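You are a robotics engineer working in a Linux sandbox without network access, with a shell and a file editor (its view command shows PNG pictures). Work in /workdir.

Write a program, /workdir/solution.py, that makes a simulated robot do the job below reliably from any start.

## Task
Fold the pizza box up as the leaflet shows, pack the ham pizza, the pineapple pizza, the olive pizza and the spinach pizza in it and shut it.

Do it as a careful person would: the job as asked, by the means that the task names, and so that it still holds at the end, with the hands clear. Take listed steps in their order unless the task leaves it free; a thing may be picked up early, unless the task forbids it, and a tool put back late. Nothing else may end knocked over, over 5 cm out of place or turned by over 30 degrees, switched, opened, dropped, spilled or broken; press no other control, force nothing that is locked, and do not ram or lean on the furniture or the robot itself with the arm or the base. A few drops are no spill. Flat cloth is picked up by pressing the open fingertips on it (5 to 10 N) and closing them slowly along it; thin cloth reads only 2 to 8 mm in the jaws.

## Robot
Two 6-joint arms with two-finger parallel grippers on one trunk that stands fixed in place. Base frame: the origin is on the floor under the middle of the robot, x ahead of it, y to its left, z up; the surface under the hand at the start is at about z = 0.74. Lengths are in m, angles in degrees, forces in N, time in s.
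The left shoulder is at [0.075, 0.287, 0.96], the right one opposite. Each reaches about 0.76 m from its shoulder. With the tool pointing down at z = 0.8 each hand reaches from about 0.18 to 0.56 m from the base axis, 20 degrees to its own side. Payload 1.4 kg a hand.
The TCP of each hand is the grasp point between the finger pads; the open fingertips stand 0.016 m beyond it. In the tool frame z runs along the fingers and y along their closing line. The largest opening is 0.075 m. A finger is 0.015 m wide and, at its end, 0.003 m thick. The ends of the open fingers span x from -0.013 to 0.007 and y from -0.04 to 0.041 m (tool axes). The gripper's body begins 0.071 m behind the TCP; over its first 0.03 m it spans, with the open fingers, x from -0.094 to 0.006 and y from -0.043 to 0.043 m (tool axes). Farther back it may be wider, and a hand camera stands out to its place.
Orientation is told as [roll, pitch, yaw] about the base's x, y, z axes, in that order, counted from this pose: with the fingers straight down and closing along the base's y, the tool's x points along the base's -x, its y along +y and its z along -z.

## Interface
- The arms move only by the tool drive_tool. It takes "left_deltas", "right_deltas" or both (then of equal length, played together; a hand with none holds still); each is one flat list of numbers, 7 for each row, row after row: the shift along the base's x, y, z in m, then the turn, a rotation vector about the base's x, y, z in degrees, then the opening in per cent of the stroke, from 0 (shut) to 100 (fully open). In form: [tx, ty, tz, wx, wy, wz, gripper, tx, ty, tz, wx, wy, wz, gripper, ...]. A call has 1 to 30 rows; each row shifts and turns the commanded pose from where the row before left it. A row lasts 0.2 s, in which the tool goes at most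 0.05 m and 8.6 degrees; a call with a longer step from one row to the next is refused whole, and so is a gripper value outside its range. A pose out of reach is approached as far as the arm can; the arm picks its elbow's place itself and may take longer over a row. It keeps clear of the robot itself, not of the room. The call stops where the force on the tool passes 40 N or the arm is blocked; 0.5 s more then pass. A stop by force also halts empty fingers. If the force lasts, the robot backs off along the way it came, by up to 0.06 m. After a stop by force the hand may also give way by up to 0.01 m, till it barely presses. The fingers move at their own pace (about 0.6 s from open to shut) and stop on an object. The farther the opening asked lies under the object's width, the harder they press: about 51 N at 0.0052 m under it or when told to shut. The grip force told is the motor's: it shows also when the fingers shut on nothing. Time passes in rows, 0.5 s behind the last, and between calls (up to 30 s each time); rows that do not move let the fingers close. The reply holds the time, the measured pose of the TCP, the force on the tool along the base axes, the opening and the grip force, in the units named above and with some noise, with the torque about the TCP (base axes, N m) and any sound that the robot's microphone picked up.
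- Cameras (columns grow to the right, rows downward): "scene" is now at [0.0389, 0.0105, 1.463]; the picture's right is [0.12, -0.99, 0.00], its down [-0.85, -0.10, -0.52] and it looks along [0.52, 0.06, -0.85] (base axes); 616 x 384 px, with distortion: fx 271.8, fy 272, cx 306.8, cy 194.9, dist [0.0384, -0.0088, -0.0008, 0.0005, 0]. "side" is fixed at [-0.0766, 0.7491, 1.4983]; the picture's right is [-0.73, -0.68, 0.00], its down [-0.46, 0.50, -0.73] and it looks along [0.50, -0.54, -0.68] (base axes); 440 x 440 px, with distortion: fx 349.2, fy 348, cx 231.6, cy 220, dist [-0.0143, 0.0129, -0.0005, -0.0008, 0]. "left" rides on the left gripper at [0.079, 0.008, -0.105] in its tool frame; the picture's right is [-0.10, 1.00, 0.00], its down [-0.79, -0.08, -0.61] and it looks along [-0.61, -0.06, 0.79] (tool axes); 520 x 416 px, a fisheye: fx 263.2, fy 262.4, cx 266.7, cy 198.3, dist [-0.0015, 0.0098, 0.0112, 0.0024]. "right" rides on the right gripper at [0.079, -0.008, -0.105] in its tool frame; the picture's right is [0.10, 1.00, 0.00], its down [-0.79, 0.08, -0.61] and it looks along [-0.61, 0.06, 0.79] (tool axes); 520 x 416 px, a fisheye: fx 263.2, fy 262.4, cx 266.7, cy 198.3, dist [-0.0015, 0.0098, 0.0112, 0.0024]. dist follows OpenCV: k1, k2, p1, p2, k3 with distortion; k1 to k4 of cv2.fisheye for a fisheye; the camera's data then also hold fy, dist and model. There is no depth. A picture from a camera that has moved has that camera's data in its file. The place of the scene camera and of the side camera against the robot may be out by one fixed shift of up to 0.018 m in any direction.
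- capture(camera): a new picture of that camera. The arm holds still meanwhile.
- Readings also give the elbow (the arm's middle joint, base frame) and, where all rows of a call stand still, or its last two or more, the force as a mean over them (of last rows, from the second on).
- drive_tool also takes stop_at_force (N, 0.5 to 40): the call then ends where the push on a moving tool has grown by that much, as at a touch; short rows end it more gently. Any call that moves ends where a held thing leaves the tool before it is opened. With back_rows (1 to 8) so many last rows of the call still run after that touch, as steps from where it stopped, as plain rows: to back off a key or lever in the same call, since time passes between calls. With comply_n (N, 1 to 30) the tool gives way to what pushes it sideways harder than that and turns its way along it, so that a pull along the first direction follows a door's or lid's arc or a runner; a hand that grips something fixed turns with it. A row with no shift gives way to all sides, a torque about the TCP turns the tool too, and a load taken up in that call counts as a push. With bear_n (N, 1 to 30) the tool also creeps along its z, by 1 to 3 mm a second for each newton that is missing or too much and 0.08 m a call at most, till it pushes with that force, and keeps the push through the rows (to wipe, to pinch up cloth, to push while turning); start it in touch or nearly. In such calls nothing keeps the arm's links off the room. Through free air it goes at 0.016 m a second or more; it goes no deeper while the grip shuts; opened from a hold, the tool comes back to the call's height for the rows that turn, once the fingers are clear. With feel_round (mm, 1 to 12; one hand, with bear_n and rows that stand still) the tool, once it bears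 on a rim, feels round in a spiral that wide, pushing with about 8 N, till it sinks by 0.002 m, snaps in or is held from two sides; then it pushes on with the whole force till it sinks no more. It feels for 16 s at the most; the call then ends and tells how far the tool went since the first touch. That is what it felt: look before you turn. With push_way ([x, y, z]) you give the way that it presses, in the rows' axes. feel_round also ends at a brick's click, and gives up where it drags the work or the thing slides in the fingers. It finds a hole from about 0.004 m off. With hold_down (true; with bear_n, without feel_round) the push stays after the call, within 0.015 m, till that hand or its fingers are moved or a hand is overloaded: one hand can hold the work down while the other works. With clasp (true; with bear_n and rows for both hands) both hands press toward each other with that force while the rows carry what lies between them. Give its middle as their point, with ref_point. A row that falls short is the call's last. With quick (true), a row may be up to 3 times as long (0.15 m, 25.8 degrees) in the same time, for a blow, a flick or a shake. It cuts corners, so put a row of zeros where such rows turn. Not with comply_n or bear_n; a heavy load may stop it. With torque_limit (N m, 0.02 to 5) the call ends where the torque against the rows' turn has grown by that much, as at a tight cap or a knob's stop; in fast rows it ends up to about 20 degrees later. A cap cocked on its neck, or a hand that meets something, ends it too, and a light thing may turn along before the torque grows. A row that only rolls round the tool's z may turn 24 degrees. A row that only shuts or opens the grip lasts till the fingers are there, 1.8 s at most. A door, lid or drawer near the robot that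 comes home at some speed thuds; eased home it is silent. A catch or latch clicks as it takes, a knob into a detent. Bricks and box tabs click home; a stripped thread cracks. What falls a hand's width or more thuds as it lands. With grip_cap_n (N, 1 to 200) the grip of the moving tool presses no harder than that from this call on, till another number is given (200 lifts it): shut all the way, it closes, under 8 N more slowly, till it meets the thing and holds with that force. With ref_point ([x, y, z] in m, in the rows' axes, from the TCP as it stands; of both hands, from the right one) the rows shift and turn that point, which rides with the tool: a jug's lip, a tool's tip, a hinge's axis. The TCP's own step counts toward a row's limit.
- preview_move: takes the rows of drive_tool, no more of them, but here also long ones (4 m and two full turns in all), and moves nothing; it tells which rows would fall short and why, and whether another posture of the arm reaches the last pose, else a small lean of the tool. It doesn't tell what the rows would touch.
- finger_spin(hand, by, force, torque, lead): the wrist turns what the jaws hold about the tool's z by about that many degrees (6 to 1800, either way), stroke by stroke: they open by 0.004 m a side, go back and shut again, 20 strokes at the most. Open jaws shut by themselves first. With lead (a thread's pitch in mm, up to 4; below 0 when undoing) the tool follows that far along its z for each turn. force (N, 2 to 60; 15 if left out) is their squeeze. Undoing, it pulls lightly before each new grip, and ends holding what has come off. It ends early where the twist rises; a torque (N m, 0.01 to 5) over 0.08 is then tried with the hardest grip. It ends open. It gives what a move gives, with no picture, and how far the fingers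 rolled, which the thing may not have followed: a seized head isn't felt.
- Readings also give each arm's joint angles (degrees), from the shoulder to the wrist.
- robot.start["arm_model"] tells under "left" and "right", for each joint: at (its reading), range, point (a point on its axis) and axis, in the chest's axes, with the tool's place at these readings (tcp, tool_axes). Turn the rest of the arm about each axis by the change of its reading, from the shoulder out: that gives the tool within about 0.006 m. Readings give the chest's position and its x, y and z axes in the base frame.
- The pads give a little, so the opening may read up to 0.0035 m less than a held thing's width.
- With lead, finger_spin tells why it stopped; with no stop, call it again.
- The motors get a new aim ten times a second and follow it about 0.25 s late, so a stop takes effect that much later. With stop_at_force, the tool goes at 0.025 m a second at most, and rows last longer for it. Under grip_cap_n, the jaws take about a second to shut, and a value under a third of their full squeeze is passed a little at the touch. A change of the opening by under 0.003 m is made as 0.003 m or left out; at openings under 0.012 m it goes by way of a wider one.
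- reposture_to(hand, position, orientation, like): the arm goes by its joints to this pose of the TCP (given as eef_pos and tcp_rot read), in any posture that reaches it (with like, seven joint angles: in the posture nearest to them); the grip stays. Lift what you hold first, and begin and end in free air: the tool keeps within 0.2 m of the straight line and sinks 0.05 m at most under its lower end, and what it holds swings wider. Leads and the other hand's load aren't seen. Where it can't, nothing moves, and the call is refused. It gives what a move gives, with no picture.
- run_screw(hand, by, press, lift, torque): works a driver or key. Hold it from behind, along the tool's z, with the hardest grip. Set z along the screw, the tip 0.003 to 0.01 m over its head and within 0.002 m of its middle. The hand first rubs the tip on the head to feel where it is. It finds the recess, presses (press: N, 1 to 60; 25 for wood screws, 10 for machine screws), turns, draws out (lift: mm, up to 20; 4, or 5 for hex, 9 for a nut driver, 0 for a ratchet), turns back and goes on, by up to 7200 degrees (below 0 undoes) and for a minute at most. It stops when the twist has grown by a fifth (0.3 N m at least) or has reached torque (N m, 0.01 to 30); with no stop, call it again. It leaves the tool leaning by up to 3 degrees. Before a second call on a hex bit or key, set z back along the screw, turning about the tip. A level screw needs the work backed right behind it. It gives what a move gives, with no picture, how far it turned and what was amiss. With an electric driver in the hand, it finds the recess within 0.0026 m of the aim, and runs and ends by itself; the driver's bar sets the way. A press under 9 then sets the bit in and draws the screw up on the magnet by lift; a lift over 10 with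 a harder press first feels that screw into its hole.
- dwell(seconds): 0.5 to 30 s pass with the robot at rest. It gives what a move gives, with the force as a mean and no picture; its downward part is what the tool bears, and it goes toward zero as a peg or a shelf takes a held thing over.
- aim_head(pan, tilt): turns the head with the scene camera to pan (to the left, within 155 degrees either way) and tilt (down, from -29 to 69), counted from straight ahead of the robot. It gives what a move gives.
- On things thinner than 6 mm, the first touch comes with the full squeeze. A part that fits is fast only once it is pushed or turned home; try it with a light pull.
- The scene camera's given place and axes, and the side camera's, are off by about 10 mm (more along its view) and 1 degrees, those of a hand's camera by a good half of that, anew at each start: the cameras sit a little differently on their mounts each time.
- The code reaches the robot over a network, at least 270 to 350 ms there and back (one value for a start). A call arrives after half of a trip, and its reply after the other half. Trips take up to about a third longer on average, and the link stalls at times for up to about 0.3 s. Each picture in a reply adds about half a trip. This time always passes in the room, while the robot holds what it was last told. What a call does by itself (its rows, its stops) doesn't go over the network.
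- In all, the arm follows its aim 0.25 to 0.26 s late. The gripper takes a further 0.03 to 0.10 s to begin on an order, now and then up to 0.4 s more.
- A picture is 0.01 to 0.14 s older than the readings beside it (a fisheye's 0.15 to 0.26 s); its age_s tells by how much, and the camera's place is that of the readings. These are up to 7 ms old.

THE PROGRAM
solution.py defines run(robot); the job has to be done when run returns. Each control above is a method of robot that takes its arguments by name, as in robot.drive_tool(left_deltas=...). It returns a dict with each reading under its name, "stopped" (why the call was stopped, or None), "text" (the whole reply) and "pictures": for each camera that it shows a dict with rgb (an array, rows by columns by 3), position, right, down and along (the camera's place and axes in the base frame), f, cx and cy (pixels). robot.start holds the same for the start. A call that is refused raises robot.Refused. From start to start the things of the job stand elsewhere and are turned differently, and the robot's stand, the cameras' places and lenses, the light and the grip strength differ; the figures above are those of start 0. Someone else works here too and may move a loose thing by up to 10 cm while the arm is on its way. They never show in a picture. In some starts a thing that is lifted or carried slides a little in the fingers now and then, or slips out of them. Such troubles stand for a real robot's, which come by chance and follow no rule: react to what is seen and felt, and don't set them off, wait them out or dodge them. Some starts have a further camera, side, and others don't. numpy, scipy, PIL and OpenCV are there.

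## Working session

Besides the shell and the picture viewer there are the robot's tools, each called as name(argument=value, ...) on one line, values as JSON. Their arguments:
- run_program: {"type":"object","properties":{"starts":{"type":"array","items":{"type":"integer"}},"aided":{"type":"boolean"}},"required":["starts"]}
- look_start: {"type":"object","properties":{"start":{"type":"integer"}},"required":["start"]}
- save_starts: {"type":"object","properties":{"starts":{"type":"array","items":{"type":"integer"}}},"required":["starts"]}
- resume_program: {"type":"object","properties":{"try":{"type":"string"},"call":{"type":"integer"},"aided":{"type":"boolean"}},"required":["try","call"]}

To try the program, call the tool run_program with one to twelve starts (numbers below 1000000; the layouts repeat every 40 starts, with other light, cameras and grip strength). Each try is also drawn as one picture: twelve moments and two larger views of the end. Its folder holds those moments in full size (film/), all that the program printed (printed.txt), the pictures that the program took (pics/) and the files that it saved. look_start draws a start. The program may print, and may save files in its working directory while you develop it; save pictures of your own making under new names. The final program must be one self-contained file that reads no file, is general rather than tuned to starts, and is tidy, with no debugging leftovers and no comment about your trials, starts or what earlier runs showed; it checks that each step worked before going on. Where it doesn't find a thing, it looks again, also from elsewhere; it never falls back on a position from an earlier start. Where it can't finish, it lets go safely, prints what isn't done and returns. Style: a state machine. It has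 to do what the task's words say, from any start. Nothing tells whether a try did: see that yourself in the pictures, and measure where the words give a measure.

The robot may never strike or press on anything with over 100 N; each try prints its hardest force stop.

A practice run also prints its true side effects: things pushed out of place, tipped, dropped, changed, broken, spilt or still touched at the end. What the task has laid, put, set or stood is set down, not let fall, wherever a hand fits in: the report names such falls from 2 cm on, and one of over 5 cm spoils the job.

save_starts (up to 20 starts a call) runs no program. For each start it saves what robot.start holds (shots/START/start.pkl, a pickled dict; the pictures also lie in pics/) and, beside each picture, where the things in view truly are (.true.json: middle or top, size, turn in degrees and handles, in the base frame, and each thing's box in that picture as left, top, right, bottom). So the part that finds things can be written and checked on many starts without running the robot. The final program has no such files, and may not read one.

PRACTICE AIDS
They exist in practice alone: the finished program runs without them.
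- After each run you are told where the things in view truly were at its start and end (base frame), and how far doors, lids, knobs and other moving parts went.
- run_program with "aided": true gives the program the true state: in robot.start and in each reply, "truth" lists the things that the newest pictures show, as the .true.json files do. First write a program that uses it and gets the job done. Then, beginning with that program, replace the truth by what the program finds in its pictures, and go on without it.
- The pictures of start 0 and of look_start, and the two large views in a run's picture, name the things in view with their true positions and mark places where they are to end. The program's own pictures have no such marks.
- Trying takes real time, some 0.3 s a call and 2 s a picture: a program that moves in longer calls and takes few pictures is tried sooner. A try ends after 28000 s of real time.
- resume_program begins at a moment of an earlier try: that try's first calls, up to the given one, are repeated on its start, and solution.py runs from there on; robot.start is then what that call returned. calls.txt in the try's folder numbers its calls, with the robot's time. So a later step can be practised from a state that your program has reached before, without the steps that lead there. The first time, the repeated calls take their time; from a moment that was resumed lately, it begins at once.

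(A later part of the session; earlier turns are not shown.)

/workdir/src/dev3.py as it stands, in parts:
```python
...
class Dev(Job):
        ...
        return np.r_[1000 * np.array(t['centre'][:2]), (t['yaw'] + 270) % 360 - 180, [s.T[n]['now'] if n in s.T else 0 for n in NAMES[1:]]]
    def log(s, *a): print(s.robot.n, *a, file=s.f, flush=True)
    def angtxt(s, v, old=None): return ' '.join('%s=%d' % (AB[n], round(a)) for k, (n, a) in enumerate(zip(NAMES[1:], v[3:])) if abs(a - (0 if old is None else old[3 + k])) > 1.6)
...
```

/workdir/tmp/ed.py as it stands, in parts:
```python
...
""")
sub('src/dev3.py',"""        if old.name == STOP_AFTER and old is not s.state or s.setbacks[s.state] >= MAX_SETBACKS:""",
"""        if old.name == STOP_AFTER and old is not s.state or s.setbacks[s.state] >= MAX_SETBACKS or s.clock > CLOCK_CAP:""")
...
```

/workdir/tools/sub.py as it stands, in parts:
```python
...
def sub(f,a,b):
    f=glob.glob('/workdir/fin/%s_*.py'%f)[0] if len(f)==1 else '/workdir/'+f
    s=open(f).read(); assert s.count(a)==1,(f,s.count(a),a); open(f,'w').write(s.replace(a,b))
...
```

```bash
cd /workdir && cat fin/h_job.py
```

```text
# ---------------------------------------------------------------- the job

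SLOT_PLACES = [(36, 36), (-32, 36), (36, -36), (-32, -36)]
ATTEMPTS, STROKES = 6, 9


class State(Enum):
    SURVEY = 'finding the blank, the pizzas and the leaflet'
    SIDES = 'raising the side walls'
    SECOND_HAND = 'sighting the right hand in'
    EARS = 'folding the ears in'
    INNER_WALL = 'creasing the inner wall'
    FRONT_WALL = 'raising the front wall'
    LOCK = 'locking the inner wall over the ears'
    LID_EDGES = 'folding up the wings and the flap of the lid'
    BACK_WALL = 'raising the back wall'
    PACK = 'packing the pizzas'
    SHUT = 'shutting the lid'
    DONE = 'done'


def slots(u, v):
    return [Slot(u, v, twist, slant) for slant in (-24, -10) for twist in (35, 55)]


class Job(Worker):
    """The state machine: each state does its step, checks it and names the next state."""

    def __init__(self, robot):
        super().__init__(robot)
        self.state, self.setbacks = State.SURVEY, Counter()
        self.board, self.folded, self.packed = None, set(), []

    def run(self):
        while self.state is not State.DONE:
            if self.setbacks[self.state] >= ATTEMPTS:
                states = list(State)
                print('Not done:', '; '.join(state.value for state in states[states.index(self.state):-1]) + '.')
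                return
            self.step()
        print('The box is folded, packed and shut.')

    def step(self):
        try:
            if self.setbacks[self.state] and self.state is not State.SURVEY:
                self.find_things()
            self.state = getattr(self, self.state.name.lower())()
        except (Setback, self.robot.Refused) as setback:
            print(f'Setback in {self.state.value}: {setback}')
            self.setbacks[self.state] += 1
            self.free_hands()

    def free_hands(self):
        """Let go, rise and park; a hand that is stopped on the way tries again from where it is."""
        for arm, _ in product(self.arms.values(), range(3)):
            arm.relax()
            try:
                if arm.want.place[2] < TABLE + 150:
                    gap = min(arm.width + 20, OPEN) if arm.width > 1.5 else 0
                    self.do(arm, [arm.want.but(gap=gap, hold=0.4), arm.want.free(90 * unit(arm.want.turn[:, 2] + UP), gap=gap)], IN_ROOM)
                self.park(arm)
            except (Setback, self.robot.Refused):
                continue

    def find_things(self):
        """Find the box, the board and the leaflet with the head, turned another way if need be."""
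        for pan, tilt in ((18, 58), (5, 52), (30, 64)):
            self.robot.aim_head(pan=pan, tilt=tilt)
            self.robot.dwell(seconds=0.5)
            picture = self.picture()
            placing, score = find_box(picture, self.belief)
            if score > 0.25:
                self.belief.reset(BOX, placing, (12, 12, 3))
                self.belief.loosen(MOUNT['scene'], (1, 1, 1, 0.2, 0.2, 0.2))
                self.study([picture])
                if self.place_things(picture):
                    return picture
        raise Setback('the box, the board and the leaflet are not all in sight')

    def place_things(self, picture):
        self.belief.place(picture)
        (board, board_score), (leaflet, leaflet_score) = find_board(picture), find_leaflet(picture)
        if board_score > 0.45:
            self.board = table_frame(*board)
            self.things['board'] = block(self.board, (-BOARD / 2, -BOARD / 2, -99), (BOARD / 2, BOARD / 2, BOARD_TOP))
            self.things['pizzas'] = block(self.board, (-74, -74, -99), (74, 74, BOARD_TOP + PIZZA_TOP))
        if leaflet_score > 0.7:
            origin, axes = table_frame(*leaflet)
            normals, offsets = self.things['leaflet'] = block((origin, axes), (0, 0, -99), LEAFLET)
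            normals[3] = axes @ unit(vec(-1, 0, LEAFLET_SLOPE))
            offsets[3] = normals[3] @ origin
        return len(self.things) == 3

    def survey(self):
        self.belief.reset(np.arange(len(DOUBT)), 0, DOUBT)
        self.things = {}
        for arm in self.arms.values():
            self.park(arm)
        picture = self.find_things()
        self.calibrate(self.left)
        self.place_things(picture)
        return State.SIDES

    def angles(self, *likely):
        """The angles at which a panel is sought: any, once something has gone wrong."""
        return ANY_ANGLE if self.setbacks[self.state] else likely

    def bend(self, panel):
        """Pictures tell the turn of the inner wall, but hardly which of its two creases has made it."""
        return self.belief[panel] + self.belief['wall top'] * (panel == 'inner wall')

    def fold(self, flaps, later=()):
        """Stroke a panel over until it stays at its angle."""
        panel, goal, stuck = flaps[0].panel, flaps[0].goal, False
        if panel in self.folded:
            return
        flap = self.arrange(flaps, later)
        self.look(self.left, flap.views(), panel if self.setbacks[self.state] else None)
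        for _ in range(STROKES):
            angle = self.bend(panel)
            if angle >= goal:
                self.folded.add(panel)
                return
            if self.room(flap.needs())[0] < 0:
                flap = self.arrange(flaps, later)
            gap = self.stroke(flap, 0 if stuck else angle)
            self.look(self.left, flap.views(), panel, np.arange(2, min(2.5 * angle + 60, 104), 8))
            stuck = gap < 20 and self.bend(panel) < STEEP
            goal -= flap.slack * (self.bend(panel) > flap.goal - 20 and (gap < 20 or angle > flap.goal - 8))
        raise Setback(f'the {panel} does not stay up')

    def stance(self, flap):
        """How far inside the crease the inner finger stands, the hand's roll and its gap."""
        arm, (origin, axes) = self.left, self.belief.frame()
        tip, upright = (arm.place(finger=flap.pose(0, 0, 0).finger) - origin) @ axes, arm.want.turn[:, 2] @ axes
        return (flap.hinge - tip) @ flap.out, np.arctan2(upright @ flap.out, upright[2]) / DEGREE, arm.width

    def stroke(self, flap, angle):
        """Gives the gap that the jaws have closed to; a stop on the way only cuts the stroke short."""
        arm = self.left
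        self.perform(arm, flap.approach(angle))
        try:
            if angle >= FLAT:
                self.do(arm, flap.stroke(angle))
            elif self.catch_edge(flap):
                self.do(arm, flap.lift(self.stance(flap)[0], arm.width))
            if flap.is_over(angle, arm.width):
                self.do(arm, flap.overbend(angle))
        except Setback:
            arm.relax()
        stance = self.stance(flap)
        self.do(arm, flap.leave(*stance))
        return stance[2]

    def catch_edge(self, flap):
        """Land astride a flat panel and close the jaws, till they meet its edge."""
        arm, roll = self.left, 2.4
        for _ in range(3):
            self.do(arm, [flap.levelled(roll).free(-3 * UP, speed=60)])
            roll = self.level(flap, roll)
            self.do(arm, [flap.pinch(roll)])
            if arm.width > flap.width + 5:
                return True
            slipped = self.stance(flap)[0] < flap.inset(0) - 12
            self.do(arm, [flap.pose(self.stance(flap)[0], roll, arm.width, 0, 8), flap.levelled(roll).free(6 * UP)])
            roll += -0.8 if slipped else 1.0
        return False

    def level(self, flap, roll):
        """The roll at which both fingertips bear."""
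        arm = self.left
        for step in (0.7, 0.7, 0.7, 0.5, 0.4, 0):
            self.do(arm, [flap.levelled(roll)])
            share = 0.5 - arm.moment @ self.belief.frame()[1] @ np.cross(UP, flap.out) / (flap.force * arm.width)
            if 0.3 < share < 0.9:
                break
            roll += step * np.sign(0.5 - share)
        return roll

    def sides(self):
        back_ears = [[Ear(side, BACK)] for side in (LEFT, RIGHT)]
        self.fold(side_walls(LEFT))
        self.fold(side_walls(RIGHT), back_ears)
        return State.SECOND_HAND

    def second_hand(self):
        self.arrange([Ear(RIGHT, BACK)], [[Ear(LEFT, BACK)]])
        self.park(self.left)
        self.calibrate(self.right)
        return State.EARS

    def ears(self):
        ears = [Ear(RIGHT, BACK), Ear(LEFT, BACK), Ear(RIGHT, FRONT), Ear(LEFT, FRONT)]
        steps = [[ear] for ear in ears] + [inner_walls(), hooks()]
        for k, ear in enumerate(ears):
            if self.belief[ear.panel] < ear.goal - 4:
                self.arrange([ear], steps[k + 1:k + 3])
                self.fold_ear(ear)
        return State.INNER_WALL

    def fold_ear(self, ear):
        arm, helper = self.arms[ear.hand], self.arms[ear.helper]
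        self.park(helper)
        self.look(arm, ear.views(), ear.panel, self.angles(-12, -3))
        self.perform(helper, ear.holder())
        for pinches in range(4):
            if self.belief[ear.panel] < 38:
                self.perform(arm, ear.sweep())
                self.look(arm, ear.views(), ear.panel, range(0, 80, 8))
            if self.belief[ear.panel] >= ear.goal - 2 * pinches:
                self.let_go(helper)
                return
            if self.belief[ear.panel] >= 38:
                self.perform(arm, ear.pinch(4 * pinches))
                self.look(arm, ear.views(), ear.panel, range(44, 110, 8))
        raise Setback(f'the {ear.panel} does not stay in')

    def inner_wall(self):
        self.park(self.right)
        self.fold(inner_walls(), [hooks(), [FrontWall()]])
        return State.FRONT_WALL

    def front_wall(self):
        self.fold(hooks(), [[FrontWall()]])
        return State.LOCK

    def lock(self):
        front, arm, helper = self.arrange([FrontWall()]), self.left, self.right
        self.look(arm, hooks()[0].views(), 'front wall', self.angles(self.belief['front wall']))
        if self.belief['front wall'] > 80:
            return State.LID_EDGES
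        self.perform(helper, front.holder())
        anchor = helper.place()

        def follow():
            """The held floor goes where the holding fingers go."""
            origin, axes = self.belief.frame()
            return origin + (helper.place() - anchor) * (1, 1, 0), axes

        rest = self.belief['front wall']
        self.perform(arm, front.entry(rest))
        def work(poses):
            for pose in poses:
                self.do(arm, [pose], follow())
                arm.correct(vec(1, 1, 1, 3, 3, 3))

        work(front.raised(angle, rest) for angle in np.linspace(rest, 84, 6))
        work(front.roll()[:1])
        if arm.place()[2] < arm.want.place[2] - 8 or np.linalg.norm(arm.place() - arm.want.place) > 16:
            raise Setback('the front wall has not come upright')
        try:
            work(front.roll()[1:])
        except Setback:
            if arm.width > 22:
                raise
            self.drive(helper, [helper.last_aim], helper.want.cap)
        for panel, angle in (('front wall', 50), ('wall top', 25), ('inner wall', 87)):
            self.belief.expect(panel, angle, 10)
        if arm.width > 26:
            raise Setback('the inner wall has not rolled over')
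        arm.trim[:] = 0
        for gap, force in ((18, 17), (22, 22), (26, 26)):
            self.do(arm, [front.straddle(gap, force, hold=0.8)], follow())
            if arm.place()[2] < TABLE + 9:
                break
        frame, self.clicks = follow(), 0
        self.let_go(helper)
        self.park(helper)
        self.do(arm, front.lock(), frame)
        for cap in (5, 5, 8, 8, 12):
            if self.clicks < 2:
                self.do(arm, front.knead(cap), frame)
        self.do(arm, [arm.want.free(0, gap=12), arm.want.free(0, gap=OPEN, hold=0.4), arm.want.free(95 * UP, gap=OPEN)], IN_ROOM)
        if self.clicks:
            for panel, angle in (('wall top', 88), ('inner wall', 91)):
                self.belief.expect(panel, angle, 1)
        self.look(arm, hooks()[0].views(), 'front wall', range(42, 92, 8), moved=10)
        if self.belief['front wall'] < 80:
            raise Setback('the tabs do not hold in their slots')
        return State.LID_EDGES

    def lid_edges(self):
        steps = [wings(LEFT), wings(RIGHT), lid_flaps()]
        for k, flaps in enumerate(steps):
            self.fold(flaps, steps[k + 1:])
        return State.BACK_WALL

    def back_wall(self):
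        back = self.arrange([BackWall()], [slots(*SLOT_PLACES[0]), slots(*SLOT_PLACES[-1])])
        self.look(self.left, [back.view()], 'back wall', self.angles(0))
        if self.belief['back wall'] < 15:
            self.perform(self.right, back.holder())
            self.perform(self.left, back.bend())
            self.let_go(self.right)
            self.park(self.right)
            self.belief.expect('lid', 1, 3)
            self.look(self.left, [back.view()], 'back wall', range(0, 60, 8), moved=8)
        if self.belief['back wall'] < 15:
            raise Setback('the back wall has not risen')
        return State.PACK

    def footing(self, place):
        """The point of the board, the box's floor or the table that lies under a place."""
        for (origin, axes), half, height in ((self.board, BOARD / 2, BOARD_TOP), (self.belief.frame(), 92, CARD)):
            if np.abs((place[:2] - origin[:2]) @ axes[:2, :2]).max() < half:
                return vec(*place[:2], TABLE + height)
        return vec(*place[:2], TABLE)

    def spot_pizzas(self, picture, middle, reach):
        """The feet of the pizzas that a picture shows near a place."""
        found = find_pizzas(picture, middle[:2] - reach, middle[:2] + reach, self.footing(middle)[2] - TABLE)
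        return [self.footing(place) for place, score in found if score > 0.55]

    def in_box(self, foot):
        origin, axes = self.belief.frame()
        return ((foot - origin) @ axes)[:2]

    def unpacked(self, feet):
        return [foot for foot in feet if all(np.linalg.norm(self.in_box(foot) - place) > 28 for place in self.packed)]

    def find_pizza(self):
        """The nearest pizza that is still to be packed: on the board, or wherever one has come to lie."""
        board, box = self.board[0], self.belief.frame()[0]
        for middle in (board, (board + box) / 2, box, *(board + shift for shift in ((-90, 0, 0), (90, 0, 0), (0, -110, 0))), box - (110, 60, 0)):
            view = Pose(middle + (-5, -5, 165), yaw(35) @ pitch(-10), OPEN)
            found = self.unpacked(self.spot_pizzas(self.picture(self.right, view, IN_ROOM), middle, 170))
            if found:
                return min(found, key=lambda foot: np.linalg.norm(foot - box)), found
        raise Setback('no pizza is in sight')

    def take_pizza(self, slant):
        """Pick a pizza up, looking once more from just above it; gives the grip."""
        arm, (foot, others) = self.right, self.find_pizza()
        for _ in range(4):
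            solids = [self.things['leaflet'], *self.box_solids(NAMES[1:]), *(disc(each) for each in others if np.linalg.norm(each - foot) > 35)]
            grip = max((holding_pizza(foot, twist, slant) for twist in (35, 10, 60, -15, 85, -40)),
                       key=lambda grip: min(arm.room_for([grip.but(gap=OPEN), grip.free(70 * UP)], [part[None] for part in IN_ROOM], solids)[0], 12))
            self.perform(arm, [grip.free(70 * UP, gap=OPEN), grip.free(30 * UP, gap=OPEN)], IN_ROOM)
            others = self.unpacked(self.spot_pizzas(self.picture(arm), foot, 130))
            if not others:
                raise Setback('the pizza is gone')
            old, foot = foot, min(others, key=lambda each: np.linalg.norm(each - foot))
            if np.linalg.norm(foot - old) < 18:
                grip = grip.moved(foot - old)
                self.do(arm, [grip.free(24 * UP, gap=OPEN), grip.free(0, gap=OPEN, speed=60, hold=0.2)], IN_ROOM)
                grip = grip.moved(1.5 * max(arm.place()[2] - grip.place[2] - 3, 0) * UP)
                self.do(arm, [grip.free(0, gap=OPEN), grip.but(hold=1.0), grip.moved(70 * UP, speed=100)], IN_ROOM)
                if self.holds_pizza():
                    return grip
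                break
        raise Setback('the pizza is not in the jaws')

    def holds_pizza(self):
        return self.right.want.cap == PIZZA_GRIP and 28 < self.right.width < 58

    def set_down(self, grip, frame):
        self.do(self.right, [grip.moved(45 * UP, hold=0.4)], frame)
        self.right.correct()
        self.do(self.right, [grip.moved(-2 * UP, speed=60, hold=0.4), grip.free(0, gap=62, hold=0.6), grip.free(100 * UP, gap=62)], frame)

    def deliver(self, slot):
        """Bring a pizza over its slot, make sure of the box and set it down; after a mishap it goes back where it lay."""
        arm, above = self.right, slot.pose().moved(80 * UP, speed=120, hold=0.2)
        grip = self.take_pizza(slot.slant)
        try:
            self.travel(arm, above)
            if not self.study([self.picture(arm)]):
                self.travel(arm, grip.moved(120 * UP, speed=120), IN_ROOM)
                self.find_things()
            self.travel(arm, above)
            if not self.holds_pizza():
                raise Setback('the pizza has slipped out')
        except Setback:
            if self.holds_pizza():
                self.travel(arm, grip.moved(80 * UP, speed=120), IN_ROOM)
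                self.set_down(grip, IN_ROOM)
            raise
        self.set_down(slot.pose(), None)

    def pack(self):
        while len(self.packed) < 4:
            free = [place for place in SLOT_PLACES if all(np.linalg.norm(place - each) > 35 for each in self.packed)]
            slot = self.arrange(slots(*free[0]), [slots(*free[-1])])
            self.park(self.left)
            self.deliver(slot)
            picture = self.look(self.right, [slot.view()])[0]
            places = [self.in_box(foot) for foot in self.spot_pizzas(picture, self.belief.frame()[0], 100)]
            places = [place for place in places if np.linalg.norm(place - free[0]) < 20]
            if not places:
                raise Setback('the pizza does not lie in its place')
            self.packed.append(places[0])
        return State.SHUT

    def lid_is_shut(self):
        """Measure the lid from before the box, whether it has stayed down or sprung back."""
        pictures = [self.picture(self.left, Pose(vec(-115, v, z), pitch(-5), OPEN)) for v, z in ((-20, 190), (70, 140))]
        for wall in (88, 42):
            self.belief.expect('back wall', wall, 5)
            if self.study(pictures, 'lid', range(-6, 95, 8), moved=10):
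                return self.belief['back wall'] + self.belief['lid'] > 174
        raise Setback('the lid is not where it should be')

    def shut(self):
        arm = self.left
        self.park(self.right)
        if not (self.setbacks[self.state] and self.lid_is_shut()):
            lid = self.arrange([Lid(slant, self.belief['back wall'], self.belief['lid']) for slant in (-12, -25)])
            self.look(arm, [lid.view()], 'back wall', [self.belief['back wall']])
            lid = Lid(lid.slant, self.belief['back wall'], self.belief['lid'])
            self.perform(arm, lid.draw())
            self.belief.expect('back wall', 90, 2)
            self.study([self.picture(arm)], 'lid', (32, 40, 48), moved=15)
            self.do(arm, lid.tuck())
            self.do(arm, [arm.want.free(0), arm.want.free(90 * UP)], IN_ROOM)
            if not self.lid_is_shut():
                raise Setback('the lid does not stay shut')
        self.park(arm)
        return State.DONE


def run(robot):
    Job(robot).run()
```

```bash
cd /workdir && python3 - <<'E'
import sys; sys.path.insert(0,'tools')
from sub import *
sub('src/dev3.py',"def log(s, *a): print(s.robot.n, *a, file=s.f, flush=True)","def log(s, *a): s.f.write(' '.join(map(str, (s.robot.n, *a))) + '\\n'); s.f.flush()")
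E
cat tools/sub.py; cat tools/locks.py; cat tools/plan.py | head -30; cat tools/show.sh; ls runs | grep 074; grep -h "^[0-9]* ==" runs/074_start31/dev.txt
```

```text
import glob
def sub(f,a,b):
    f=glob.glob('/workdir/fin/%s_*.py'%f)[0] if len(f)==1 else '/workdir/'+f
    s=open(f).read(); assert s.count(a)==1,(f,s.count(a),a); open(f,'w').write(s.replace(a,b))
def between(f,a,b,new):
    f=glob.glob('/workdir/fin/%s_*.py'%f)[0] if len(f)==1 else '/workdir/'+f
    s=open(f).read(); assert s.count(a)==1,(f,s.count(a),a); i=s.index(a); j=s.index(b,i+1) if b else len(s); open(f,'w').write(s[:i]+new+s[j:])
import sys,re,glob
run=sys.argv[1]
for d in sorted(glob.glob(f'runs/{run}_start*'),key=lambda d:int(d.split('start')[1])):
    L=open(d+'/dev.txt').read().splitlines(); ang={}; out=None; k=0
    for l in L:
        if '|' in l:
            for a,v in re.findall(r'(\w+)=(-?\d+)',l.split('|')[1]): ang[a]=int(v)
        if 'ARRANGE FrontWall' in l: out=[]; k=0; start=dict(ang); see=None; continue
        if out is None: continue
        if ' SEE ' in l and see is None: see=re.search(r'a=(-?\d+) err \[(.*?)\]',l); see=see and (see[1],' '.join('%d'%round(float(x)) for x in see[2].split()))
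        m=re.match(r'\d+ do L\[(.*?)\] e\[(.*?)\].* w(\d+)/',l)
        if m:
            k+=1
            if k in (8,9,10,12): out.append('[%s]e[%s]w%s f%d t%d i%d'%(m[1].split()[0]+' '+m[1].split()[2],' '.join(m[2].split()[::2]),m[3],ang['fw'],ang.get('wt',0),ang['iw']))
        if 'SETBACK' in l or '== LOCK' in l:
            print(d.split('start')[1],'f%d t%d i%d'%(start['fw'],start.get('wt',0),start['iw']),see,' '.join(out),'OK' if '==' in l else 'x wt%d'%ang.get('wt',0)); out=None
from vis import *
import time
LAY=pickle.load(open('tmp/layouts.pkl','rb'))
class P(Job):
    def carry(s,placing,grip):
        s.belief.state[BOX]=placing; s.txt+=' >%d,%d,%d'%tuple(placing)
    def arrange(s,ways,later=(),name=''):
        w=Job.arrange(s,ways,later); s.txt+=' %s%d:%d'%(name,[w is x for x in ways].index(True),s.room(w.needs())[0]); return w
def make(s,k=0):
    st=pickle.load(open(f'shots/{s}/start.pkl','rb')); j=P(types.SimpleNamespace(start=st)); j.txt=''; l=LAY[s]
    j.belief.state[BOX]=l['box']; lf=l['leaflet'] if l['sure'] else vec(560,380,0)
    for h in HANDS: j.belief.state[OFFSET[h]]=k*vec(0,-.65,.8,-1,0,0)
    import vis
    vis.find_board=lambda p:(l["board"],1); vis.find_leaflet=lambda p:(lf,1)
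    j.place_things(Picture('scene',st['pictures']['scene'])); return j
def sim(s,k):
    j=make(s,k); E=lambda n,a:j.belief.expect(n,a,1)
    j.arrange(side_walls(LEFT),name='ls'); E('left side',88)
    j.arrange(side_walls(RIGHT),[[Ear(x,BACK)] for x in (LEFT,RIGHT)],'rs'); E('right side',88)
    ears=[Ear(RIGHT,BACK),Ear(LEFT,BACK),Ear(RIGHT,FRONT),Ear(LEFT,FRONT)]; steps=[[e] for e in ears]+[inner_walls(),hooks()]
    for i,e in enumerate(ears): j.arrange([e],steps[i+1:i+3],''.join(w[0] for w in e.panel.split())); E(e.panel,90)
    j.arrange(inner_walls(),[hooks(),[FrontWall()]],'iw'); E('inner wall',90); j.arrange(hooks(),[[FrontWall()]],'hk'); E('front wall',33)
    j.arrange([FrontWall()],name='fw'); E('front wall',89); E('wall top',88)
    steps=[wings(LEFT),wings(RIGHT),lid_flaps()]
    for i,f in enumerate(steps): j.arrange(f,steps[i+1:],['lw','rw','fl'][i]); E(f[0].panel,88)
    j.arrange([BackWall()],[slots(*SLOT_PLACES[0]),slots(*SLOT_PLACES[-1])],'bw'); E('back wall',39)
    for p in SLOT_PLACES: j.arrange(slots(*p),[slots(*SLOT_PLACES[-1])],'p')
    j.arrange([Lid(x,39,0) for x in (-12,-25)],name='lid')
    print(s,LAY[s]['box'].round(),j.txt,flush=True)
if __name__=='__main__':
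#!/bin/bash
# show.sh RUN FROM TO [go]
awk -v a=$2 -v b=$3 '$1>=a && $1<=b' /workdir/runs/$1/dev.txt | if [ -z "$4" ]; then grep -v " go "; else cat; fi | sed 's/SEE [0-9]*/SEE/; s/ [0-9.]*s$//; s/  */ /g; s/(the readings.*//; s/the force on the tool passed its limit at//' | cut -c1-120
074_start11
074_start12
074_start15
074_start16
074_start19
074_start23
074_start24
074_start25
074_start27
074_start28
074_start31
074_start6
23 == SURVEY 42s [362 171 -5] 
168 == SIDES 381s [383 214 -7] ls=81 rs=85
193 == SECOND_HAND 431s [290 147 -9] 
347 == EARS 813s [452 122 0] lfe=85 rfe=82 lbe=95 rbe=92
455 == INNER_WALL 1055s [441 128 11] wt=4 iw=87
512 == FRONT_WALL 1179s [458 133 10] rs=81 fw=33
549 == LOCK 1261s [440 128 8] ls=89 rs=89 lfe=90 rfe=90 fw=89 wt=86 iw=93
795 == LID_EDGES 1875s [143 123 20] wt=82 lw=82 rw=83 flap=79
825 == BACK_WALL 1962s [316 108 13] iw=97 bw=37
910 == PACK 2123s [316 108 13] 
932 == SHUT 2200s [303 103 15] lbe=90 bw=87 lid=92 lw=88 rw=88 flap=87
```

```bash
cd /workdir && awk '/== FRONT_WALL/{f=1} f{print} /== LOCK/{exit}' runs/074_start31/dev.txt | cut -c1-150
```

```text
512 == FRONT_WALL 1179s [458 133 10] rs=81 fw=33
513 CHECKPOINT LOCK
513 ARRANGE FrontWall  0 room 18
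514 go L[-20 5 95] e[1 2 0] F[0 1 -2] w73/0 |  
517 go L[-99 8 95] e[1 3 0] F[-1 0 -2] w73/0 |  
519 SEE 519 left front wall sh 0.92 0.93 a=32 err [ 8.8 -7.6 -0.9] wt-6 iw+6 0.3s
520 go R[3 -76 84] e[2 2 0] F[7 3 0] w0/46 |  
521 do R[-7 -45 4] e[-9 -4 -8] F[-5 -3 -1] w0/46 |  
522 do R[-3 -44 -5] e[-5 -7 -8] F[2 3 -19] w0/46 |  
523 go L[-162 63 46] e[-1 8 -4] F[-2 0 -4] w73/0 |  
524 do L[-129 43 12] e[0 2 -2] F[3 -2 -4] w73/0 |  
525 do L[-113 40 14] e[0 -1 0] F[5 -3 -2] w73/0 |  
526 do L[-104 41 24] e[2 0 3] F[3 1 7] w73/1 |  fw=48
527 do L[-102 42 23] e[-2 1 -3] F[6 -3 -3] w73/1 |  
528 do L[-98 42 26] e[-3 1 -3] F[9 -3 -4] w73/1 |  fw=58
529 do L[-88 42 29] e[1 1 0] F[11 -2 -2] w74/2 |  rs=81 lfe=87 rfe=87 fw=77
530 do L[-82 42 30] e[2 1 1] F[12 -3 0] w74/3 |  lfe=91 rfe=90 fw=91
531 do L[-82 42 31] e[2 1 2] F[12 -3 -1] w74/2 |  
532 do L[-84 40 32] e[5 3 3] F[3 -1 -4] w51/0 | 462 134 8 
533 do L[-87 40 31] e[0 1 2] F[2 -1 4] w43/0 |  lfe=88 rfe=88 fw=82 iw=92
534 do L[-84 39 31] e[2 0 3] F[2 -1 2] w36/1 |  rfe=95 fw=89 iw=100
535 do L[-83 39 29] e[4 1 2] F[8 -4 -8] w30/2 |  rs=83 lfe=91 rfe=91 fw=91 wt=9 iw=113
536 do L[-83 38 31] e[4 0 6] F[8 -3 -12] w26/6 |  wt=14 iw=116
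537 do L[-83 39 30] e[4 1 8] F[7 -4 -18] w22/14 |  ls=85 rs=85 wt=24 iw=119
538 do L[-83 38 25] e[3 0 7] F[4 -3 -20] w17/11 |  ls=87 rs=87 wt=37 iw=124
539 do L[-73 38 2] e[7 0 -1] F[1 1 -21] w22/30 |  
540 do R[-4 -80 76] e[-4 1 -12] F[0 0 2] w0/46 |  
541 go R[-305 -551 244] e[-2 6 4] F[-5 2 -3] w75/0 |  
542 !!  CLICK CLICK
542 do L[-79 -72 53] e[-2 3 -1] F[2 -2 -31] w13/0 |  ls=89 rs=89 wt=84 iw=97
543 do L[-49 -72 150] e[6 -1 1] F[0 -1 3] w75/0 | 440 128 8 wt=86 iw=93
544 go L[-1 6 95] e[0 1 0] F[-6 4 0] w75/0 |  
547 go L[-78 7 96] e[3 4 1] F[-6 2 0] w75/0 |  
549 SEE 549 left front wall sh 0.85 0.78 a=88 err [ 8.8 -8.3 -0.4] rs-5 lfe-6 rfe-9 wt+5 2.3s
549 == LOCK 1261s [440 128 8] ls=89 rs=89 lfe=90 rfe=90 fw=89 wt=86 iw=93
```

```bash
cd /workdir && python3 tools/locks.py 074; for s in 11 12 15 16 19 23 24 25 27 28 6; do echo "--- $s"; grep -E "==|SETBACK|SKIP" runs/074_start$s/dev.txt | cut -c1-110 | awk '{printf "%s; ", $0} END{print ""}' | sed 's/\[[^]]*\]//g; s/  */ /g' | cut -c1-700; done
```

```text
6 f34 t32 i59 ('36', '2 1 0') [-87 32]e[5 3]w74 f91 t32 i59 [-93 30]e[1 1]w50 f82 t32 i59 [-90 32]e[3 3]w43 f86 t32 i59 [-89 31]e[4 4]w30 f90 t37 i87 OK
11 f32 t5 i80 ('29', '-10 6 0') [-108 20]e[-2 -9]w75 f55 t5 i80 x wt5
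11 f32 t5 i80 ('28', '-10 6 0') [-111 21]e[-2 -8]w75 f55 t5 i80 [-112 16]e[-3 -13]w49 f46 t5 i86 [-112 16]e[-5 -13]w48 f46 t0 i92 [-117 12]e[-10 -15]w48 f53 t6 i96 x wt6
11 f34 t6 i80 ('13', '-11 7 1')  x wt6
12 f34 t8 i70 ('33', '7 8 2') [-94 24]e[-2 -5]w75 f60 t8 i70 [-101 20]e[-5 -9]w50 f47 t8 i75 [-101 20]e[-6 -9]w48 f47 t1 i88 [-105 17]e[-11 -10]w48 f50 t9 i91 x wt10
12 f34 t8 i71 ('23', '6 6 2')  x wt8
12 f31 t8 i71 ('35', '7 6 1') [-94 28]e[0 -1]w75 f68 t8 i71 [-102 22]e[-6 -7]w51 f46 t8 i82 [-102 22]e[-7 -7]w49 f48 t0 i93 [-104 21]e[-9 -6]w49 f52 t7 i96 x wt10
15 f32 t1 i91 ('32', '12 -7 -1') [-87 22]e[-1 -7]w75 f65 t1 i91 [-94 17]e[-4 -12]w50 f48 t-1 i101 [-93 17]e[-6 -12]w48 f48 t-2 i105 [-94 17]e[-8 -10]w48 f58 t1 i108 x wt3
15 f38 t3 i91 ('36', '12 -6 -1') [-85 25]e[-1 -4]w75 f73 t3 i91 [-90 20]e[-3 -9]w50 f56 t3 i106 [-90 20]e[-5 -9]w47 f56 t-3 i115 [-89 21]e[-4 -6]w44 f63 t-3 i121 x wt1
15 f40 t1 i91 ('39', '11 -7 -1') [-80 24]e[1 -5]w75 f84 t1 i91 [-82 23]e[2 -6]w48 f82 t1 i97 [-83 26]e[0 -3]w43 f80 t1 i104 [-79 26]e[3 -1]w29 f89 t3 i126 OK
16 f32 t20 i61 ('24', '0 2 1') [-99 31]e[2 2]w75 f72 t20 i61 [-105 27]e[-1 -2]w52 f60 t16 i90 [-104 27]e[-2 -2]w51 f62 t12 i95 [-104 28]e[-2 1]w43 f66 t12 i110 x wt6
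16 f43 t19 i67 ('39', '-1 3 0') [-90 32]e[3 3]w75 f90 t19 i67 [-94 27]e[2 -2]w50 f84 t19 i70 [-93 31]e[2 2]w42 f86 t19 i74 [-91 31]e[4 4]w29 f91 t22 i96 OK
19 f33 t53 i37 ('32', '5 -4 0') [-94 28]e[0 -1]w75 f65 t53 i37 [-93 27]e[2 -2]w51 f71 t56 i41 [-95 31]e[0 2]w44 f71 t56 i46 [-88 28]e[7 1]w29 f84 t73 i56 x wt89
19 f50 t53 i43 ('54', '5 -2 -1') [-85 32]e[2 3]w75 f88 t51 i43 [-89 27]e[0 -2]w52 f80 t51 i43 [-90 29]e[0 0]w43 f80 t56 i43 [-87 25]e[2 -2]w29 f87 t73 i61 x wt69
19 f90 t69 i105 None  x wt69
23 f36 t10 i74 ('31', '5 -4 0') [-86 26]e[1 -3]w73 f88 t10 i74 [-88 26]e[3 -3]w48 f88 t10 i78 [-89 27]e[0 -2]w41 f83 t12 i91 [-87 26]e[3 -1]w30 f89 t16 i114 OK
24 f32 t6 i78 ('25', '-9 12 2') [-99 33]e[5 4]w73 f89 t6 i78 [-103 30]e[3 1]w49 f84 t6 i86 [-104 32]e[2 3]w41 f82 t8 i99 [-102 26]e[3 -1]w29 f89 t10 i123 x wt45
24 f52 t23 i79 ('53', '-10 11 2') [-100 30]e[2 1]w75 f90 t23 i79 [-107 26]e[-2 -3]w50 f77 t23 i82 [-104 29]e[0 0]w42 f82 t23 i86 [-103 26]e[1 -1]w31 f87 t26 i107 OK
25 f36 t5 i76 ('33', '-2 4 0') [-95 26]e[2 -3]w75 f77 t5 i76 [-103 17]e[-4 -12]w50 f47 t5 i90 [-103 17]e[-6 -12]w48 f47 t0 i99 [-106 15]e[-9 -12]w48 f54 t5 i102 x wt5
25 f41 t5 i76 ('45', '-1 5 0') [-89 26]e[3 -3]w75 f89 t5 i76 [-93 26]e[3 -3]w48 f89 t5 i85 [-92 27]e[3 -2]w42 f89 t5 i94 [-91 29]e[3 2]w30 f89 t11 i111 x wt37
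25 f87 t47 i95 ('56', '-2 4 0') [-93 27]e[0 -2]w75 f80 t34 i70 [-95 24]e[-1 -5]w50 f76 t34 i70 [-94 26]e[1 -3]w42 f83 t34 i72 [-94 21]e[1 -6]w30 f88 t43 i98 OK
27 f37 t6 i78 ('36', '1 -6 -1') [-92 30]e[3 1]w74 f83 t6 i78 [-92 30]e[4 1]w50 f83 t6 i82 [-91 33]e[4 4]w42 f87 t6 i86 [-89 33]e[6 6]w28 f90 t12 i106 x wt45
27 f52 t35 i77 ('54', '0 -6 -1') [-90 30]e[3 1]w75 f88 t30 i69 [-93 25]e[1 -4]w51 f81 t30 i69 [-92 28]e[1 -1]w42 f84 t30 i74 [-92 28]e[2 1]w29 f88 t37 i96 x wt54
27 f52 t37 i77 ('57', '2 -7 -1') [-91 28]e[1 -1]w75 f86 t33 i69 [-95 25]e[0 -4]w50 f79 t33 i69 [-92 27]e[1 -2]w42 f84 t33 i72 [-92 24]e[2 -3]w28 f88 t43 i96 x wt57
28 f33 t6 i80 ('28', '15 -10 -1') [-87 23]e[-4 -6]w75 f62 t6 i80 [-91 18]e[-6 -11]w50 f49 t3 i90 [-91 18]e[-8 -11]w49 f49 t-1 i96 [-93 17]e[-10 -10]w48 f56 t5 i99 x wt7
28 f34 t6 i80 ('31', '15 -10 -1') [-86 24]e[-3 -5]w75 f63 t6 i80 [-92 19]e[-6 -10]w50 f48 t3 i91 [-92 19]e[-9 -10]w49 f48 t-1 i98 [-94 18]e[-12 -9]w49 f55 t5 i101 x wt7
28 f35 t6 i80 ('26', '15 -10 -1') [-82 27]e[1 -2]w75 f77 t6 i80 [-91 20]e[-5 -9]w49 f52 t6 i104 [-90 20]e[-8 -9]w46 f52 t-1 i117 [-90 21]e[-7 -6]w45 f62 t-1 i120 x wt4
31 f34 t4 i87 ('32', '9 -8 -1') [-82 31]e[2 2]w74 f91 t4 i87 [-84 32]e[5 3]w51 f91 t4 i87 [-87 31]e[0 2]w43 f82 t4 i92 [-83 29]e[4 2]w30 f91 t9 i113 OK
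--- 11
23 == SURVEY 43s ; 132 == SIDES 308s ls=84 rs=84 lfe=-3 lbe=-4; 157 == SECOND_HAND 362s ; 300 == EARS 717s lfe=87 rfe=82 lbe=94 rbe=92; 396 == INNER_WALL 930s ls=82 lfe=83 wt=5 iw=79; 441 == FRONT_WALL 1026s rs=82 fw=32; 471 SETBACK; 504 SETBACK; 523 SETBACK; 527 SKIP LOCK; 612 SETBACK; 626 SETBACK; 637 SETBACK; 639 SKIP LID_EDGES; 644 SETBACK; 656 SETBACK; 668 SETBACK; 670 SKIP BACK_WALL; 672 SETBACK; 682 SETBACK; 694 SETBACK; 696 SKIP PACK; 698 SETBACK; 709 SETBACK; 720 SETBACK; 
--- 12
23 == SURVEY 42s ; 146 == SIDES 319s ls=84 rs=83 lfe=-5 lbe=-6; 171 == SECOND_HAND 373s ; 208 SETBACK; 229 SETBACK; 383 == EARS 887s lfe=86 rfe=81 lbe=94 rbe=88; 512 == INNER_WALL 1199s wt=6 iw=70; 568 == FRONT_WALL 1320s rs=80 fw=34; 594 SETBACK; 614 SETBACK; 647 SETBACK; 651 SKIP LOCK; 749 SETBACK; 757 SETBACK; 770 SETBACK; 772 SKIP LID_EDGES; 802 == BACK_WALL 1893s rs=83 lbe=89 fw=7 wt=5 iw=62 bw=35 lw=80; 891 == PACK 2083s iw=60; 912 SETBACK; 923 SETBACK; 934 SETBACK; 
--- 15
23 == SURVEY 44s ; 154 == SIDES 339s ls=83 rs=84; 179 == SECOND_HAND 393s ; 214 SETBACK; 355 == EARS 821s lfe=87 rfe=81 lbe=94 rbe=92; 466 == INNER_WALL 1058s iw=90; 523 == FRONT_WALL 1181s rs=80 fw=32; 560 SETBACK; 593 SETBACK; 639 == LOCK 1431s ls=89 rs=89 lfe=90 rfe=90 fw=90 wt=81 iw=98; 883 SETBACK; 895 SETBACK; 908 SETBACK; 909 SKIP LID_EDGES; 911 SETBACK; 923 SETBACK; 935 SETBACK; 937 SKIP BACK_WALL; 939 SETBACK; 972 SETBACK; 1005 SETBACK; 1007 SKIP PACK; 1009 SETBACK; 1020 SETBACK; 
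--- 16
23 == SURVEY 44s ; 185 == SIDES 476s ls=78 rs=85; 210 == SECOND_HAND 528s ; 383 == EARS 952s lfe=84 rfe=83 lbe=96 rbe=94; 498 == INNER_WALL 1217s ls=77 wt=19 iw=61; 542 == FRONT_WALL 1309s rs=83 fw=32; 579 SETBACK; 633 == LOCK 1510s ls=89 rs=89 lfe=90 rfe=90 fw=89 wt=90 iw=90; 700 SETBACK; 810 SETBACK; 823 SETBACK; 825 SKIP LID_EDGES; 828 SETBACK; 839 SETBACK; 852 SETBACK; 854 SKIP BACK_WALL; 856 SETBACK; 888 SETBACK; 900 SETBACK; 902 SKIP PACK; 905 SETBACK; 915 SETBACK; 926 SETBACK; 
--- 19
23 == SURVEY 42s ; 182 == SIDES 402s ls=82 rs=84; 207 == SECOND_HAND 454s ; 374 == EARS 843s lfe=84 rfe=83 lbe=95 rbe=93; 483 == INNER_WALL 1081s ls=80 lfe=82 wt=52 iw=40; 547 == FRONT_WALL 1211s lfe=84 fw=33 iw=38; 589 SETBACK; 651 SETBACK; 669 SETBACK; 671 SKIP LOCK; 768 SETBACK; 813 SETBACK; 825 SETBACK; 827 SKIP LID_EDGES; 830 SETBACK; 841 SETBACK; 853 SETBACK; 855 SKIP BACK_WALL; 858 SETBACK; 890 SETBACK; 902 SETBACK; 904 SKIP PACK; 907 SETBACK; 917 SETBACK; 928 SETBACK; 
--- 23
22 == SURVEY 37s ; 127 == SIDES 262s ls=84 rs=84; 152 == SECOND_HAND 310s ; 325 == EARS 715s lfe=84 rfe=83 lbe=96 rbe=93; 464 == INNER_WALL 1033s ls=83 lfe=82 wt=8 iw=74; 544 == FRONT_WALL 1200s rs=81 lfe=84 fw=36 wt=10; 589 == LOCK 1292s ls=89 rs=89 lfe=90 rfe=90 fw=89 wt=89 iw=90; 805 == LID_EDGES 1818s lw=80 rw=82 flap=86; 835 == BACK_WALL 1906s bw=37; 935 == PACK 2089s ; 966 SETBACK; 977 SETBACK; 988 SETBACK; 
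--- 24
22 == SURVEY 39s ; 133 == SIDES 318s ls=83 rs=83; 158 == SECOND_HAND 373s ; 184 SETBACK; 218 SETBACK; 359 == EARS 873s lfe=84 rfe=83 lbe=95 rbe=93; 456 == INNER_WALL 1096s wt=6 iw=78; 524 == FRONT_WALL 1239s fw=32; 557 SETBACK; 602 == LOCK 1400s ls=89 rs=89 lfe=90 rfe=90 fw=89 wt=82 iw=97; 670 SETBACK; 849 SETBACK; 861 SETBACK; 863 SKIP LID_EDGES; 865 SETBACK; 877 SETBACK; 889 SETBACK; 891 SKIP BACK_WALL; 893 SETBACK; 920 SETBACK; 932 SETBACK; 933 SKIP PACK; 935 SETBACK; 946 SETBACK; 957 SETBACK; 
--- 25
22 == SURVEY 37s ; 157 == SIDES 347s ls=80 rs=82; 182 == SECOND_HAND 398s ; 336 == EARS 763s lfe=85 rfe=85 lbe=95 rbe=93; 422 == INNER_WALL 946s wt=4 iw=75; 480 == FRONT_WALL 1060s fw=36; 517 SETBACK; 555 SETBACK; 601 == LOCK 1317s ls=89 rs=89 lfe=90 rfe=90 fw=89 wt=86 iw=93; 698 SETBACK; 706 SETBACK; 766 SETBACK; 768 SKIP LID_EDGES; 775 SETBACK; 786 SETBACK; 798 SETBACK; 801 SKIP BACK_WALL; 808 SETBACK; 840 SETBACK; 873 SETBACK; 875 SKIP PACK; 882 SETBACK; 892 SETBACK; 903 SETBACK; 
--- 27
23 == SURVEY 43s ; 221 == SIDES 487s ls=78 rs=84; 246 == SECOND_HAND 536s ; 395 == EARS 886s lfe=83 rfe=85 lbe=97 rbe=93; 491 == INNER_WALL 1100s wt=6 iw=78; 536 == FRONT_WALL 1193s fw=37; 579 SETBACK; 627 SETBACK; 675 SETBACK; 677 SKIP LOCK; 774 SETBACK; 782 SETBACK; 795 SETBACK; 796 SKIP LID_EDGES; 826 == BACK_WALL 1848s ls=83 lfe=85 lbe=88 fw=52 wt=37 iw=76 bw=35 lw=79; 911 == PACK 2001s ls=81 lfe=80 fw=42; 915 SETBACK; 956 SETBACK; 985 SETBACK; 
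--- 28
23 == SURVEY 40s ; 143 == SIDES 293s ls=84 rs=85 rfe=-3 rbe=-4; 168 == SECOND_HAND 345s ; 192 SETBACK; 213 SETBACK; 341 == EARS 769s lfe=86 rfe=82 lbe=94 rbe=87; 428 == INNER_WALL 962s wt=6 iw=80; 485 == FRONT_WALL 1075s rs=82 fw=33; 522 SETBACK; 555 SETBACK; 599 SETBACK; 604 SKIP LOCK; 821 SETBACK; 983 SETBACK; 995 SETBACK; 998 SKIP LID_EDGES; 1005 SETBACK; 1017 SETBACK; 
--- 6
23 == SURVEY 42s ; 156 == SIDES 359s ls=81 rs=84; 181 == SECOND_HAND 412s ; 348 == EARS 821s lfe=87 rfe=84 lbe=96 rbe=93; 498 == INNER_WALL 1182s wt=31 iw=59; 553 == FRONT_WALL 1300s fw=34; 605 == LOCK 1404s ls=89 rs=89 lfe=90 rfe=90 fw=89 wt=90 iw=89; 686 SETBACK; 892 SETBACK; 904 SETBACK; 906 SKIP LID_EDGES; 908 SETBACK; 915 SETBACK; 928 SETBACK; 930 SKIP BACK_WALL; 932 SETBACK; 965 SETBACK; 977 SETBACK; 980 SKIP PACK; 
```

```bash
cd /workdir && tools/show.sh 074_start24 531 557; echo; tools/show.sh 074_start27 550 579; echo;  tools/show.sh 074_start28 493 512 go; echo; tools/show.sh 074_start19 565 589
```

```text
531 SEE left front wall sh 0.85 0.75 a=25 err [-9.1 12. 2.5] fw-6 wt-8 iw+17
533 do R[-11 -18 11] e[0 1 -1] F[4 2 -1] w0/37 | 
534 do R[-11 -20 -1] e[0 -5 -4] F[8 3 -16] w0/36 | 
536 do L[-151 61 7] e[-1 6 -1] F[6 -6 -9] w73/0 | ls=87 lfe=93
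537 do L[-149 62 6] e[-15 7 -2] F[19 -8 -21] w73/0 | 
538 do L[-116 49 22] e[11 -7 4] F[1 -2 0] w73/0 | ls=84 lfe=84 fw=44
539 do L[-118 52 23] e[1 -4 -2] F[-2 5 5] w73/1 | 
540 do L[-115 55 27] e[-2 -2 -1] F[-2 6 7] w73/2 | fw=49
541 do L[-112 58 29] e[-2 2 0] F[5 -1 4] w73/2 | 452 69 8 fw=57
542 do L[-103 58 32] e[2 3 3] F[10 -6 -3] w73/2 | 454 70 7 lfe=88 rfe=87 fw=79
543 do L[-99 57 33] e[5 2 4] F[10 -5 -3] w73/2 | lfe=89 rfe=89 fw=89
544 do L[-103 56 30] e[3 2 1] F[1 1 -4] w49/1 | 456 70 6 fw=84 iw=86
545 do L[-104 52 32] e[2 -1 3] F[2 -1 3] w41/3 | fw=82 wt=8 iw=99
546 do L[-103 51 30] e[2 -2 2] F[1 -1 2] w36/1 | rs=84 fw=84 iw=108
547 !! stopped in row 4 (left hand): the held thing left the tool; the commanded pose is now the 
549 do L[-102 50 26] e[3 -3 -1] F[4 -4 -4] w29/2 | ls=86 rs=86 fw=89 wt=10 iw=123
550 do L[-101 50 27] e[4 -3 2] F[4 -3 -4] w24/2 | fw=90 wt=12 iw=131
551 !! stopped in row 4 (left hand): the held thing left the tool; the commanded pose is now the 
553 do L[-101 49 25] e[4 -4 3] F[3 -1 -6] w20/4 | wt=26 iw=128
554 !! stopped in row 4 (left hand): the held thing left the tool; the commanded pose is now the 
556 do L[-103 50 18] e[2 -3 0] F[2 -3 -8] w15/4 | ls=88 rs=88 wt=45 iw=124
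557 !! stopped in row 3 (left hand):  40 N 
557 SETBACK

550 do L[-110 43 25] e[2 -1 2] F[1 1 5] w74/1 | fw=47
551 do L[-109 44 26] e[-2 0 0] F[2 2 1] w74/1 | fw=49
552 do L[-103 44 26] e[-1 1 -2] F[5 0 -3] w74/2 | fw=58
553 do L[-98 43 29] e[4 4 0] F[5 1 7] w74/2 | 442 42 11 fw=69
554 do L[-95 42 30] e[2 5 1] F[7 -4 -1] w74/2 | 444 43 10 ls=78 rs=83 lfe=86 rfe=87 fw=76
555 do L[-92 42 30] e[3 4 1] F[8 -6 -5] w74/2 | lfe=88 fw=83
556 do L[-92 40 30] e[4 1 1] F[2 -1 -4] w50/1 | 446 43 10 iw=82
557 do L[-91 37 33] e[4 -2 4] F[2 -1 3] w42/0 | rfe=89 fw=87 iw=86
558 do L[-91 35 34] e[5 -4 6] F[2 -1 -1] w36/1 | ls=80 lfe=93 fw=90 iw=92
559 do L[-89 36 33] e[6 -3 6] F[6 -3 -10] w28/4 | ls=82 lfe=91 rfe=91 wt=12 iw=106
560 !! stopped in row 4 (left hand): the held thing left the tool; the commanded pose is now the 
561 !! stopped in row 2 (left hand): the held thing left the tool; the commanded pose is now the 
564 !! stopped in row 1 (left hand): the held thing left the tool; the commanded pose is now the 
566 !! stopped in row 1 (left hand): the held thing left the tool; the commanded pose is now the 
568 do L[-90 35 30] e[6 -3 5] F[2 0 -8] w25/3 | ls=85 rs=85 wt=14 iw=123
569 !! stopped in row 4 (left hand): the held thing left the tool; the commanded pose is now the 
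571 do L[-91 34 24] e[5 -4 2] F[1 -2 -8] w19/7 | ls=87 rs=87 wt=31 iw=126
572 !! stopped in row 4 (left hand): the held thing left the tool; the commanded pose is now the 
574 do L[-92 35 19] e[3 -3 1] F[0 0 -9] w15/5 | wt=45 iw=123
575 do L[-83 40 3] e[6 1 0] F[1 1 -21] w18/0 | 
576 do R[-8 -80 81] e[3 0 -6] F[0 0 2] w0/44 | 
578 !! stopped in row 4 (left hand): the held thing left the tool; the commanded pose is now the 
579 !! stopped in row 26 (left hand): the arm was blocked (hand on something outside); the comman
579 SETBACK

493 do L[46 84 29] e[1 1 1] F[-7 2 2] w2/25 | 431 168 12 
494 do L[54 81 96] e[9 -2 3] F[2 -1 2] w26/0 | ls=85
495 go L[45 55 113] e[0 2 0] F[9 -5 1] w75/0 | 
497 SEE left sh 0.88 err [14.4 -8. -1. ] 
497 ARRANGE FrontWall 0 room 0
498 go L[-13 5 93] e[1 3 -2] F[-7 3 0] w75/0 | 
501 go L[-92 7 92] e[2 4 -3] F[-2 -1 -3] w75/0 | 
503 SEE left front wall sh 0.90 0.88 a=28 err [ 14.9 -10. -1.1] fw-3 wt+6 iw-4
504 go R[3 -82 89] e[-3 -1 5] F[3 1 -2] w0/45 | 
505 do R[-2 -51 10] e[-9 -6 -2] F[1 1 -2] w0/46 | 
506 do R[-8 -52 -3] e[-15 -12 -6] F[2 3 -18] w0/45 | 
507 go L[-158 58 42] e[-1 7 -6] F[-2 -1 -3] w75/0 | 
508 do L[-125 39 7] e[1 1 -4] F[3 -1 -3] w75/0 | 
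509 do L[-108 35 11] e[1 -2 0] F[3 -2 -3] w75/0 | 
510 do L[-101 35 20] e[2 -2 0] F[3 0 5] w75/1 | fw=42
511 do L[-97 35 24] e[-1 -2 -2] F[4 0 6] w75/0 | fw=48
512 do L[-94 38 22] e[-3 1 -6] F[6 1 -3] w75/0 | fw=50

565 SEE left front wall sh 0.85 0.77 a=32 err [ 5.1 -3.8 -0.3] wt-58 iw+66
567 do R[-13 -36 8] e[-12 1 -4] F[5 2 -3] w0/39 | 
568 do R[-9 -38 -4] e[-8 -5 -7] F[8 2 -14] w0/39 | 
570 do L[-132 44 10] e[0 0 -4] F[3 -2 -4] w75/0 | 
571 do L[-116 43 15] e[0 -1 1] F[3 -4 0] w75/0 | 
572 do L[-109 44 21] e[0 1 0] F[2 1 6] w75/1 | fw=42
573 do L[-105 44 25] e[-2 1 -1] F[2 1 6] w75/0 | fw=48
574 do L[-102 45 25] e[-4 2 -4] F[8 -2 -4] w75/1 | fw=52
575 do L[-99 44 27] e[0 4 -2] F[8 -4 0] w75/1 | 467 121 9 fw=60
576 do L[-96 44 28] e[1 6 -2] F[9 -4 1] w75/1 | 472 120 7 fw=65
577 do L[-94 44 28] e[0 6 -1] F[10 -5 -2] w75/1 | 
578 do L[-93 38 27] e[2 2 -2] F[1 -1 -3] w51/1 | 475 120 6 lfe=86 rfe=86 fw=71 wt=56 iw=41
579 !! stopped in row 4 (left hand): the held thing left the tool; the commanded pose is now the 
581 do L[-95 34 31] e[0 -2 2] F[4 -1 5] w44/1 | iw=46
582 do L[-92 33 33] e[3 -3 5] F[5 -1 -1] w35/3 | ls=86 rs=86 lfe=93 rfe=93 fw=78 wt=58 iw=51
583 !! stopped in row 4 (left hand): the held thing left the tool; the commanded pose is now the 
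585 do L[-88 33 28] e[7 -4 1] F[5 -4 -6] w29/2 | ls=90 rs=90 lfe=89 rfe=89 fw=84 wt=73 iw=56
586 do L[-87 33 26] e[7 -3 1] F[5 -3 -5] w24/1 | fw=87 wt=78 iw=66
587 do L[-87 33 23] e[7 -3 1] F[3 -2 -5] w20/2 | fw=88 wt=89 iw=70
588 do L[-88 33 23] e[6 -2 5] F[4 -1 -10] w18/17 | iw=73
589 !! stopped in row 6 (left hand):  40 N 
589 SETBACK
```

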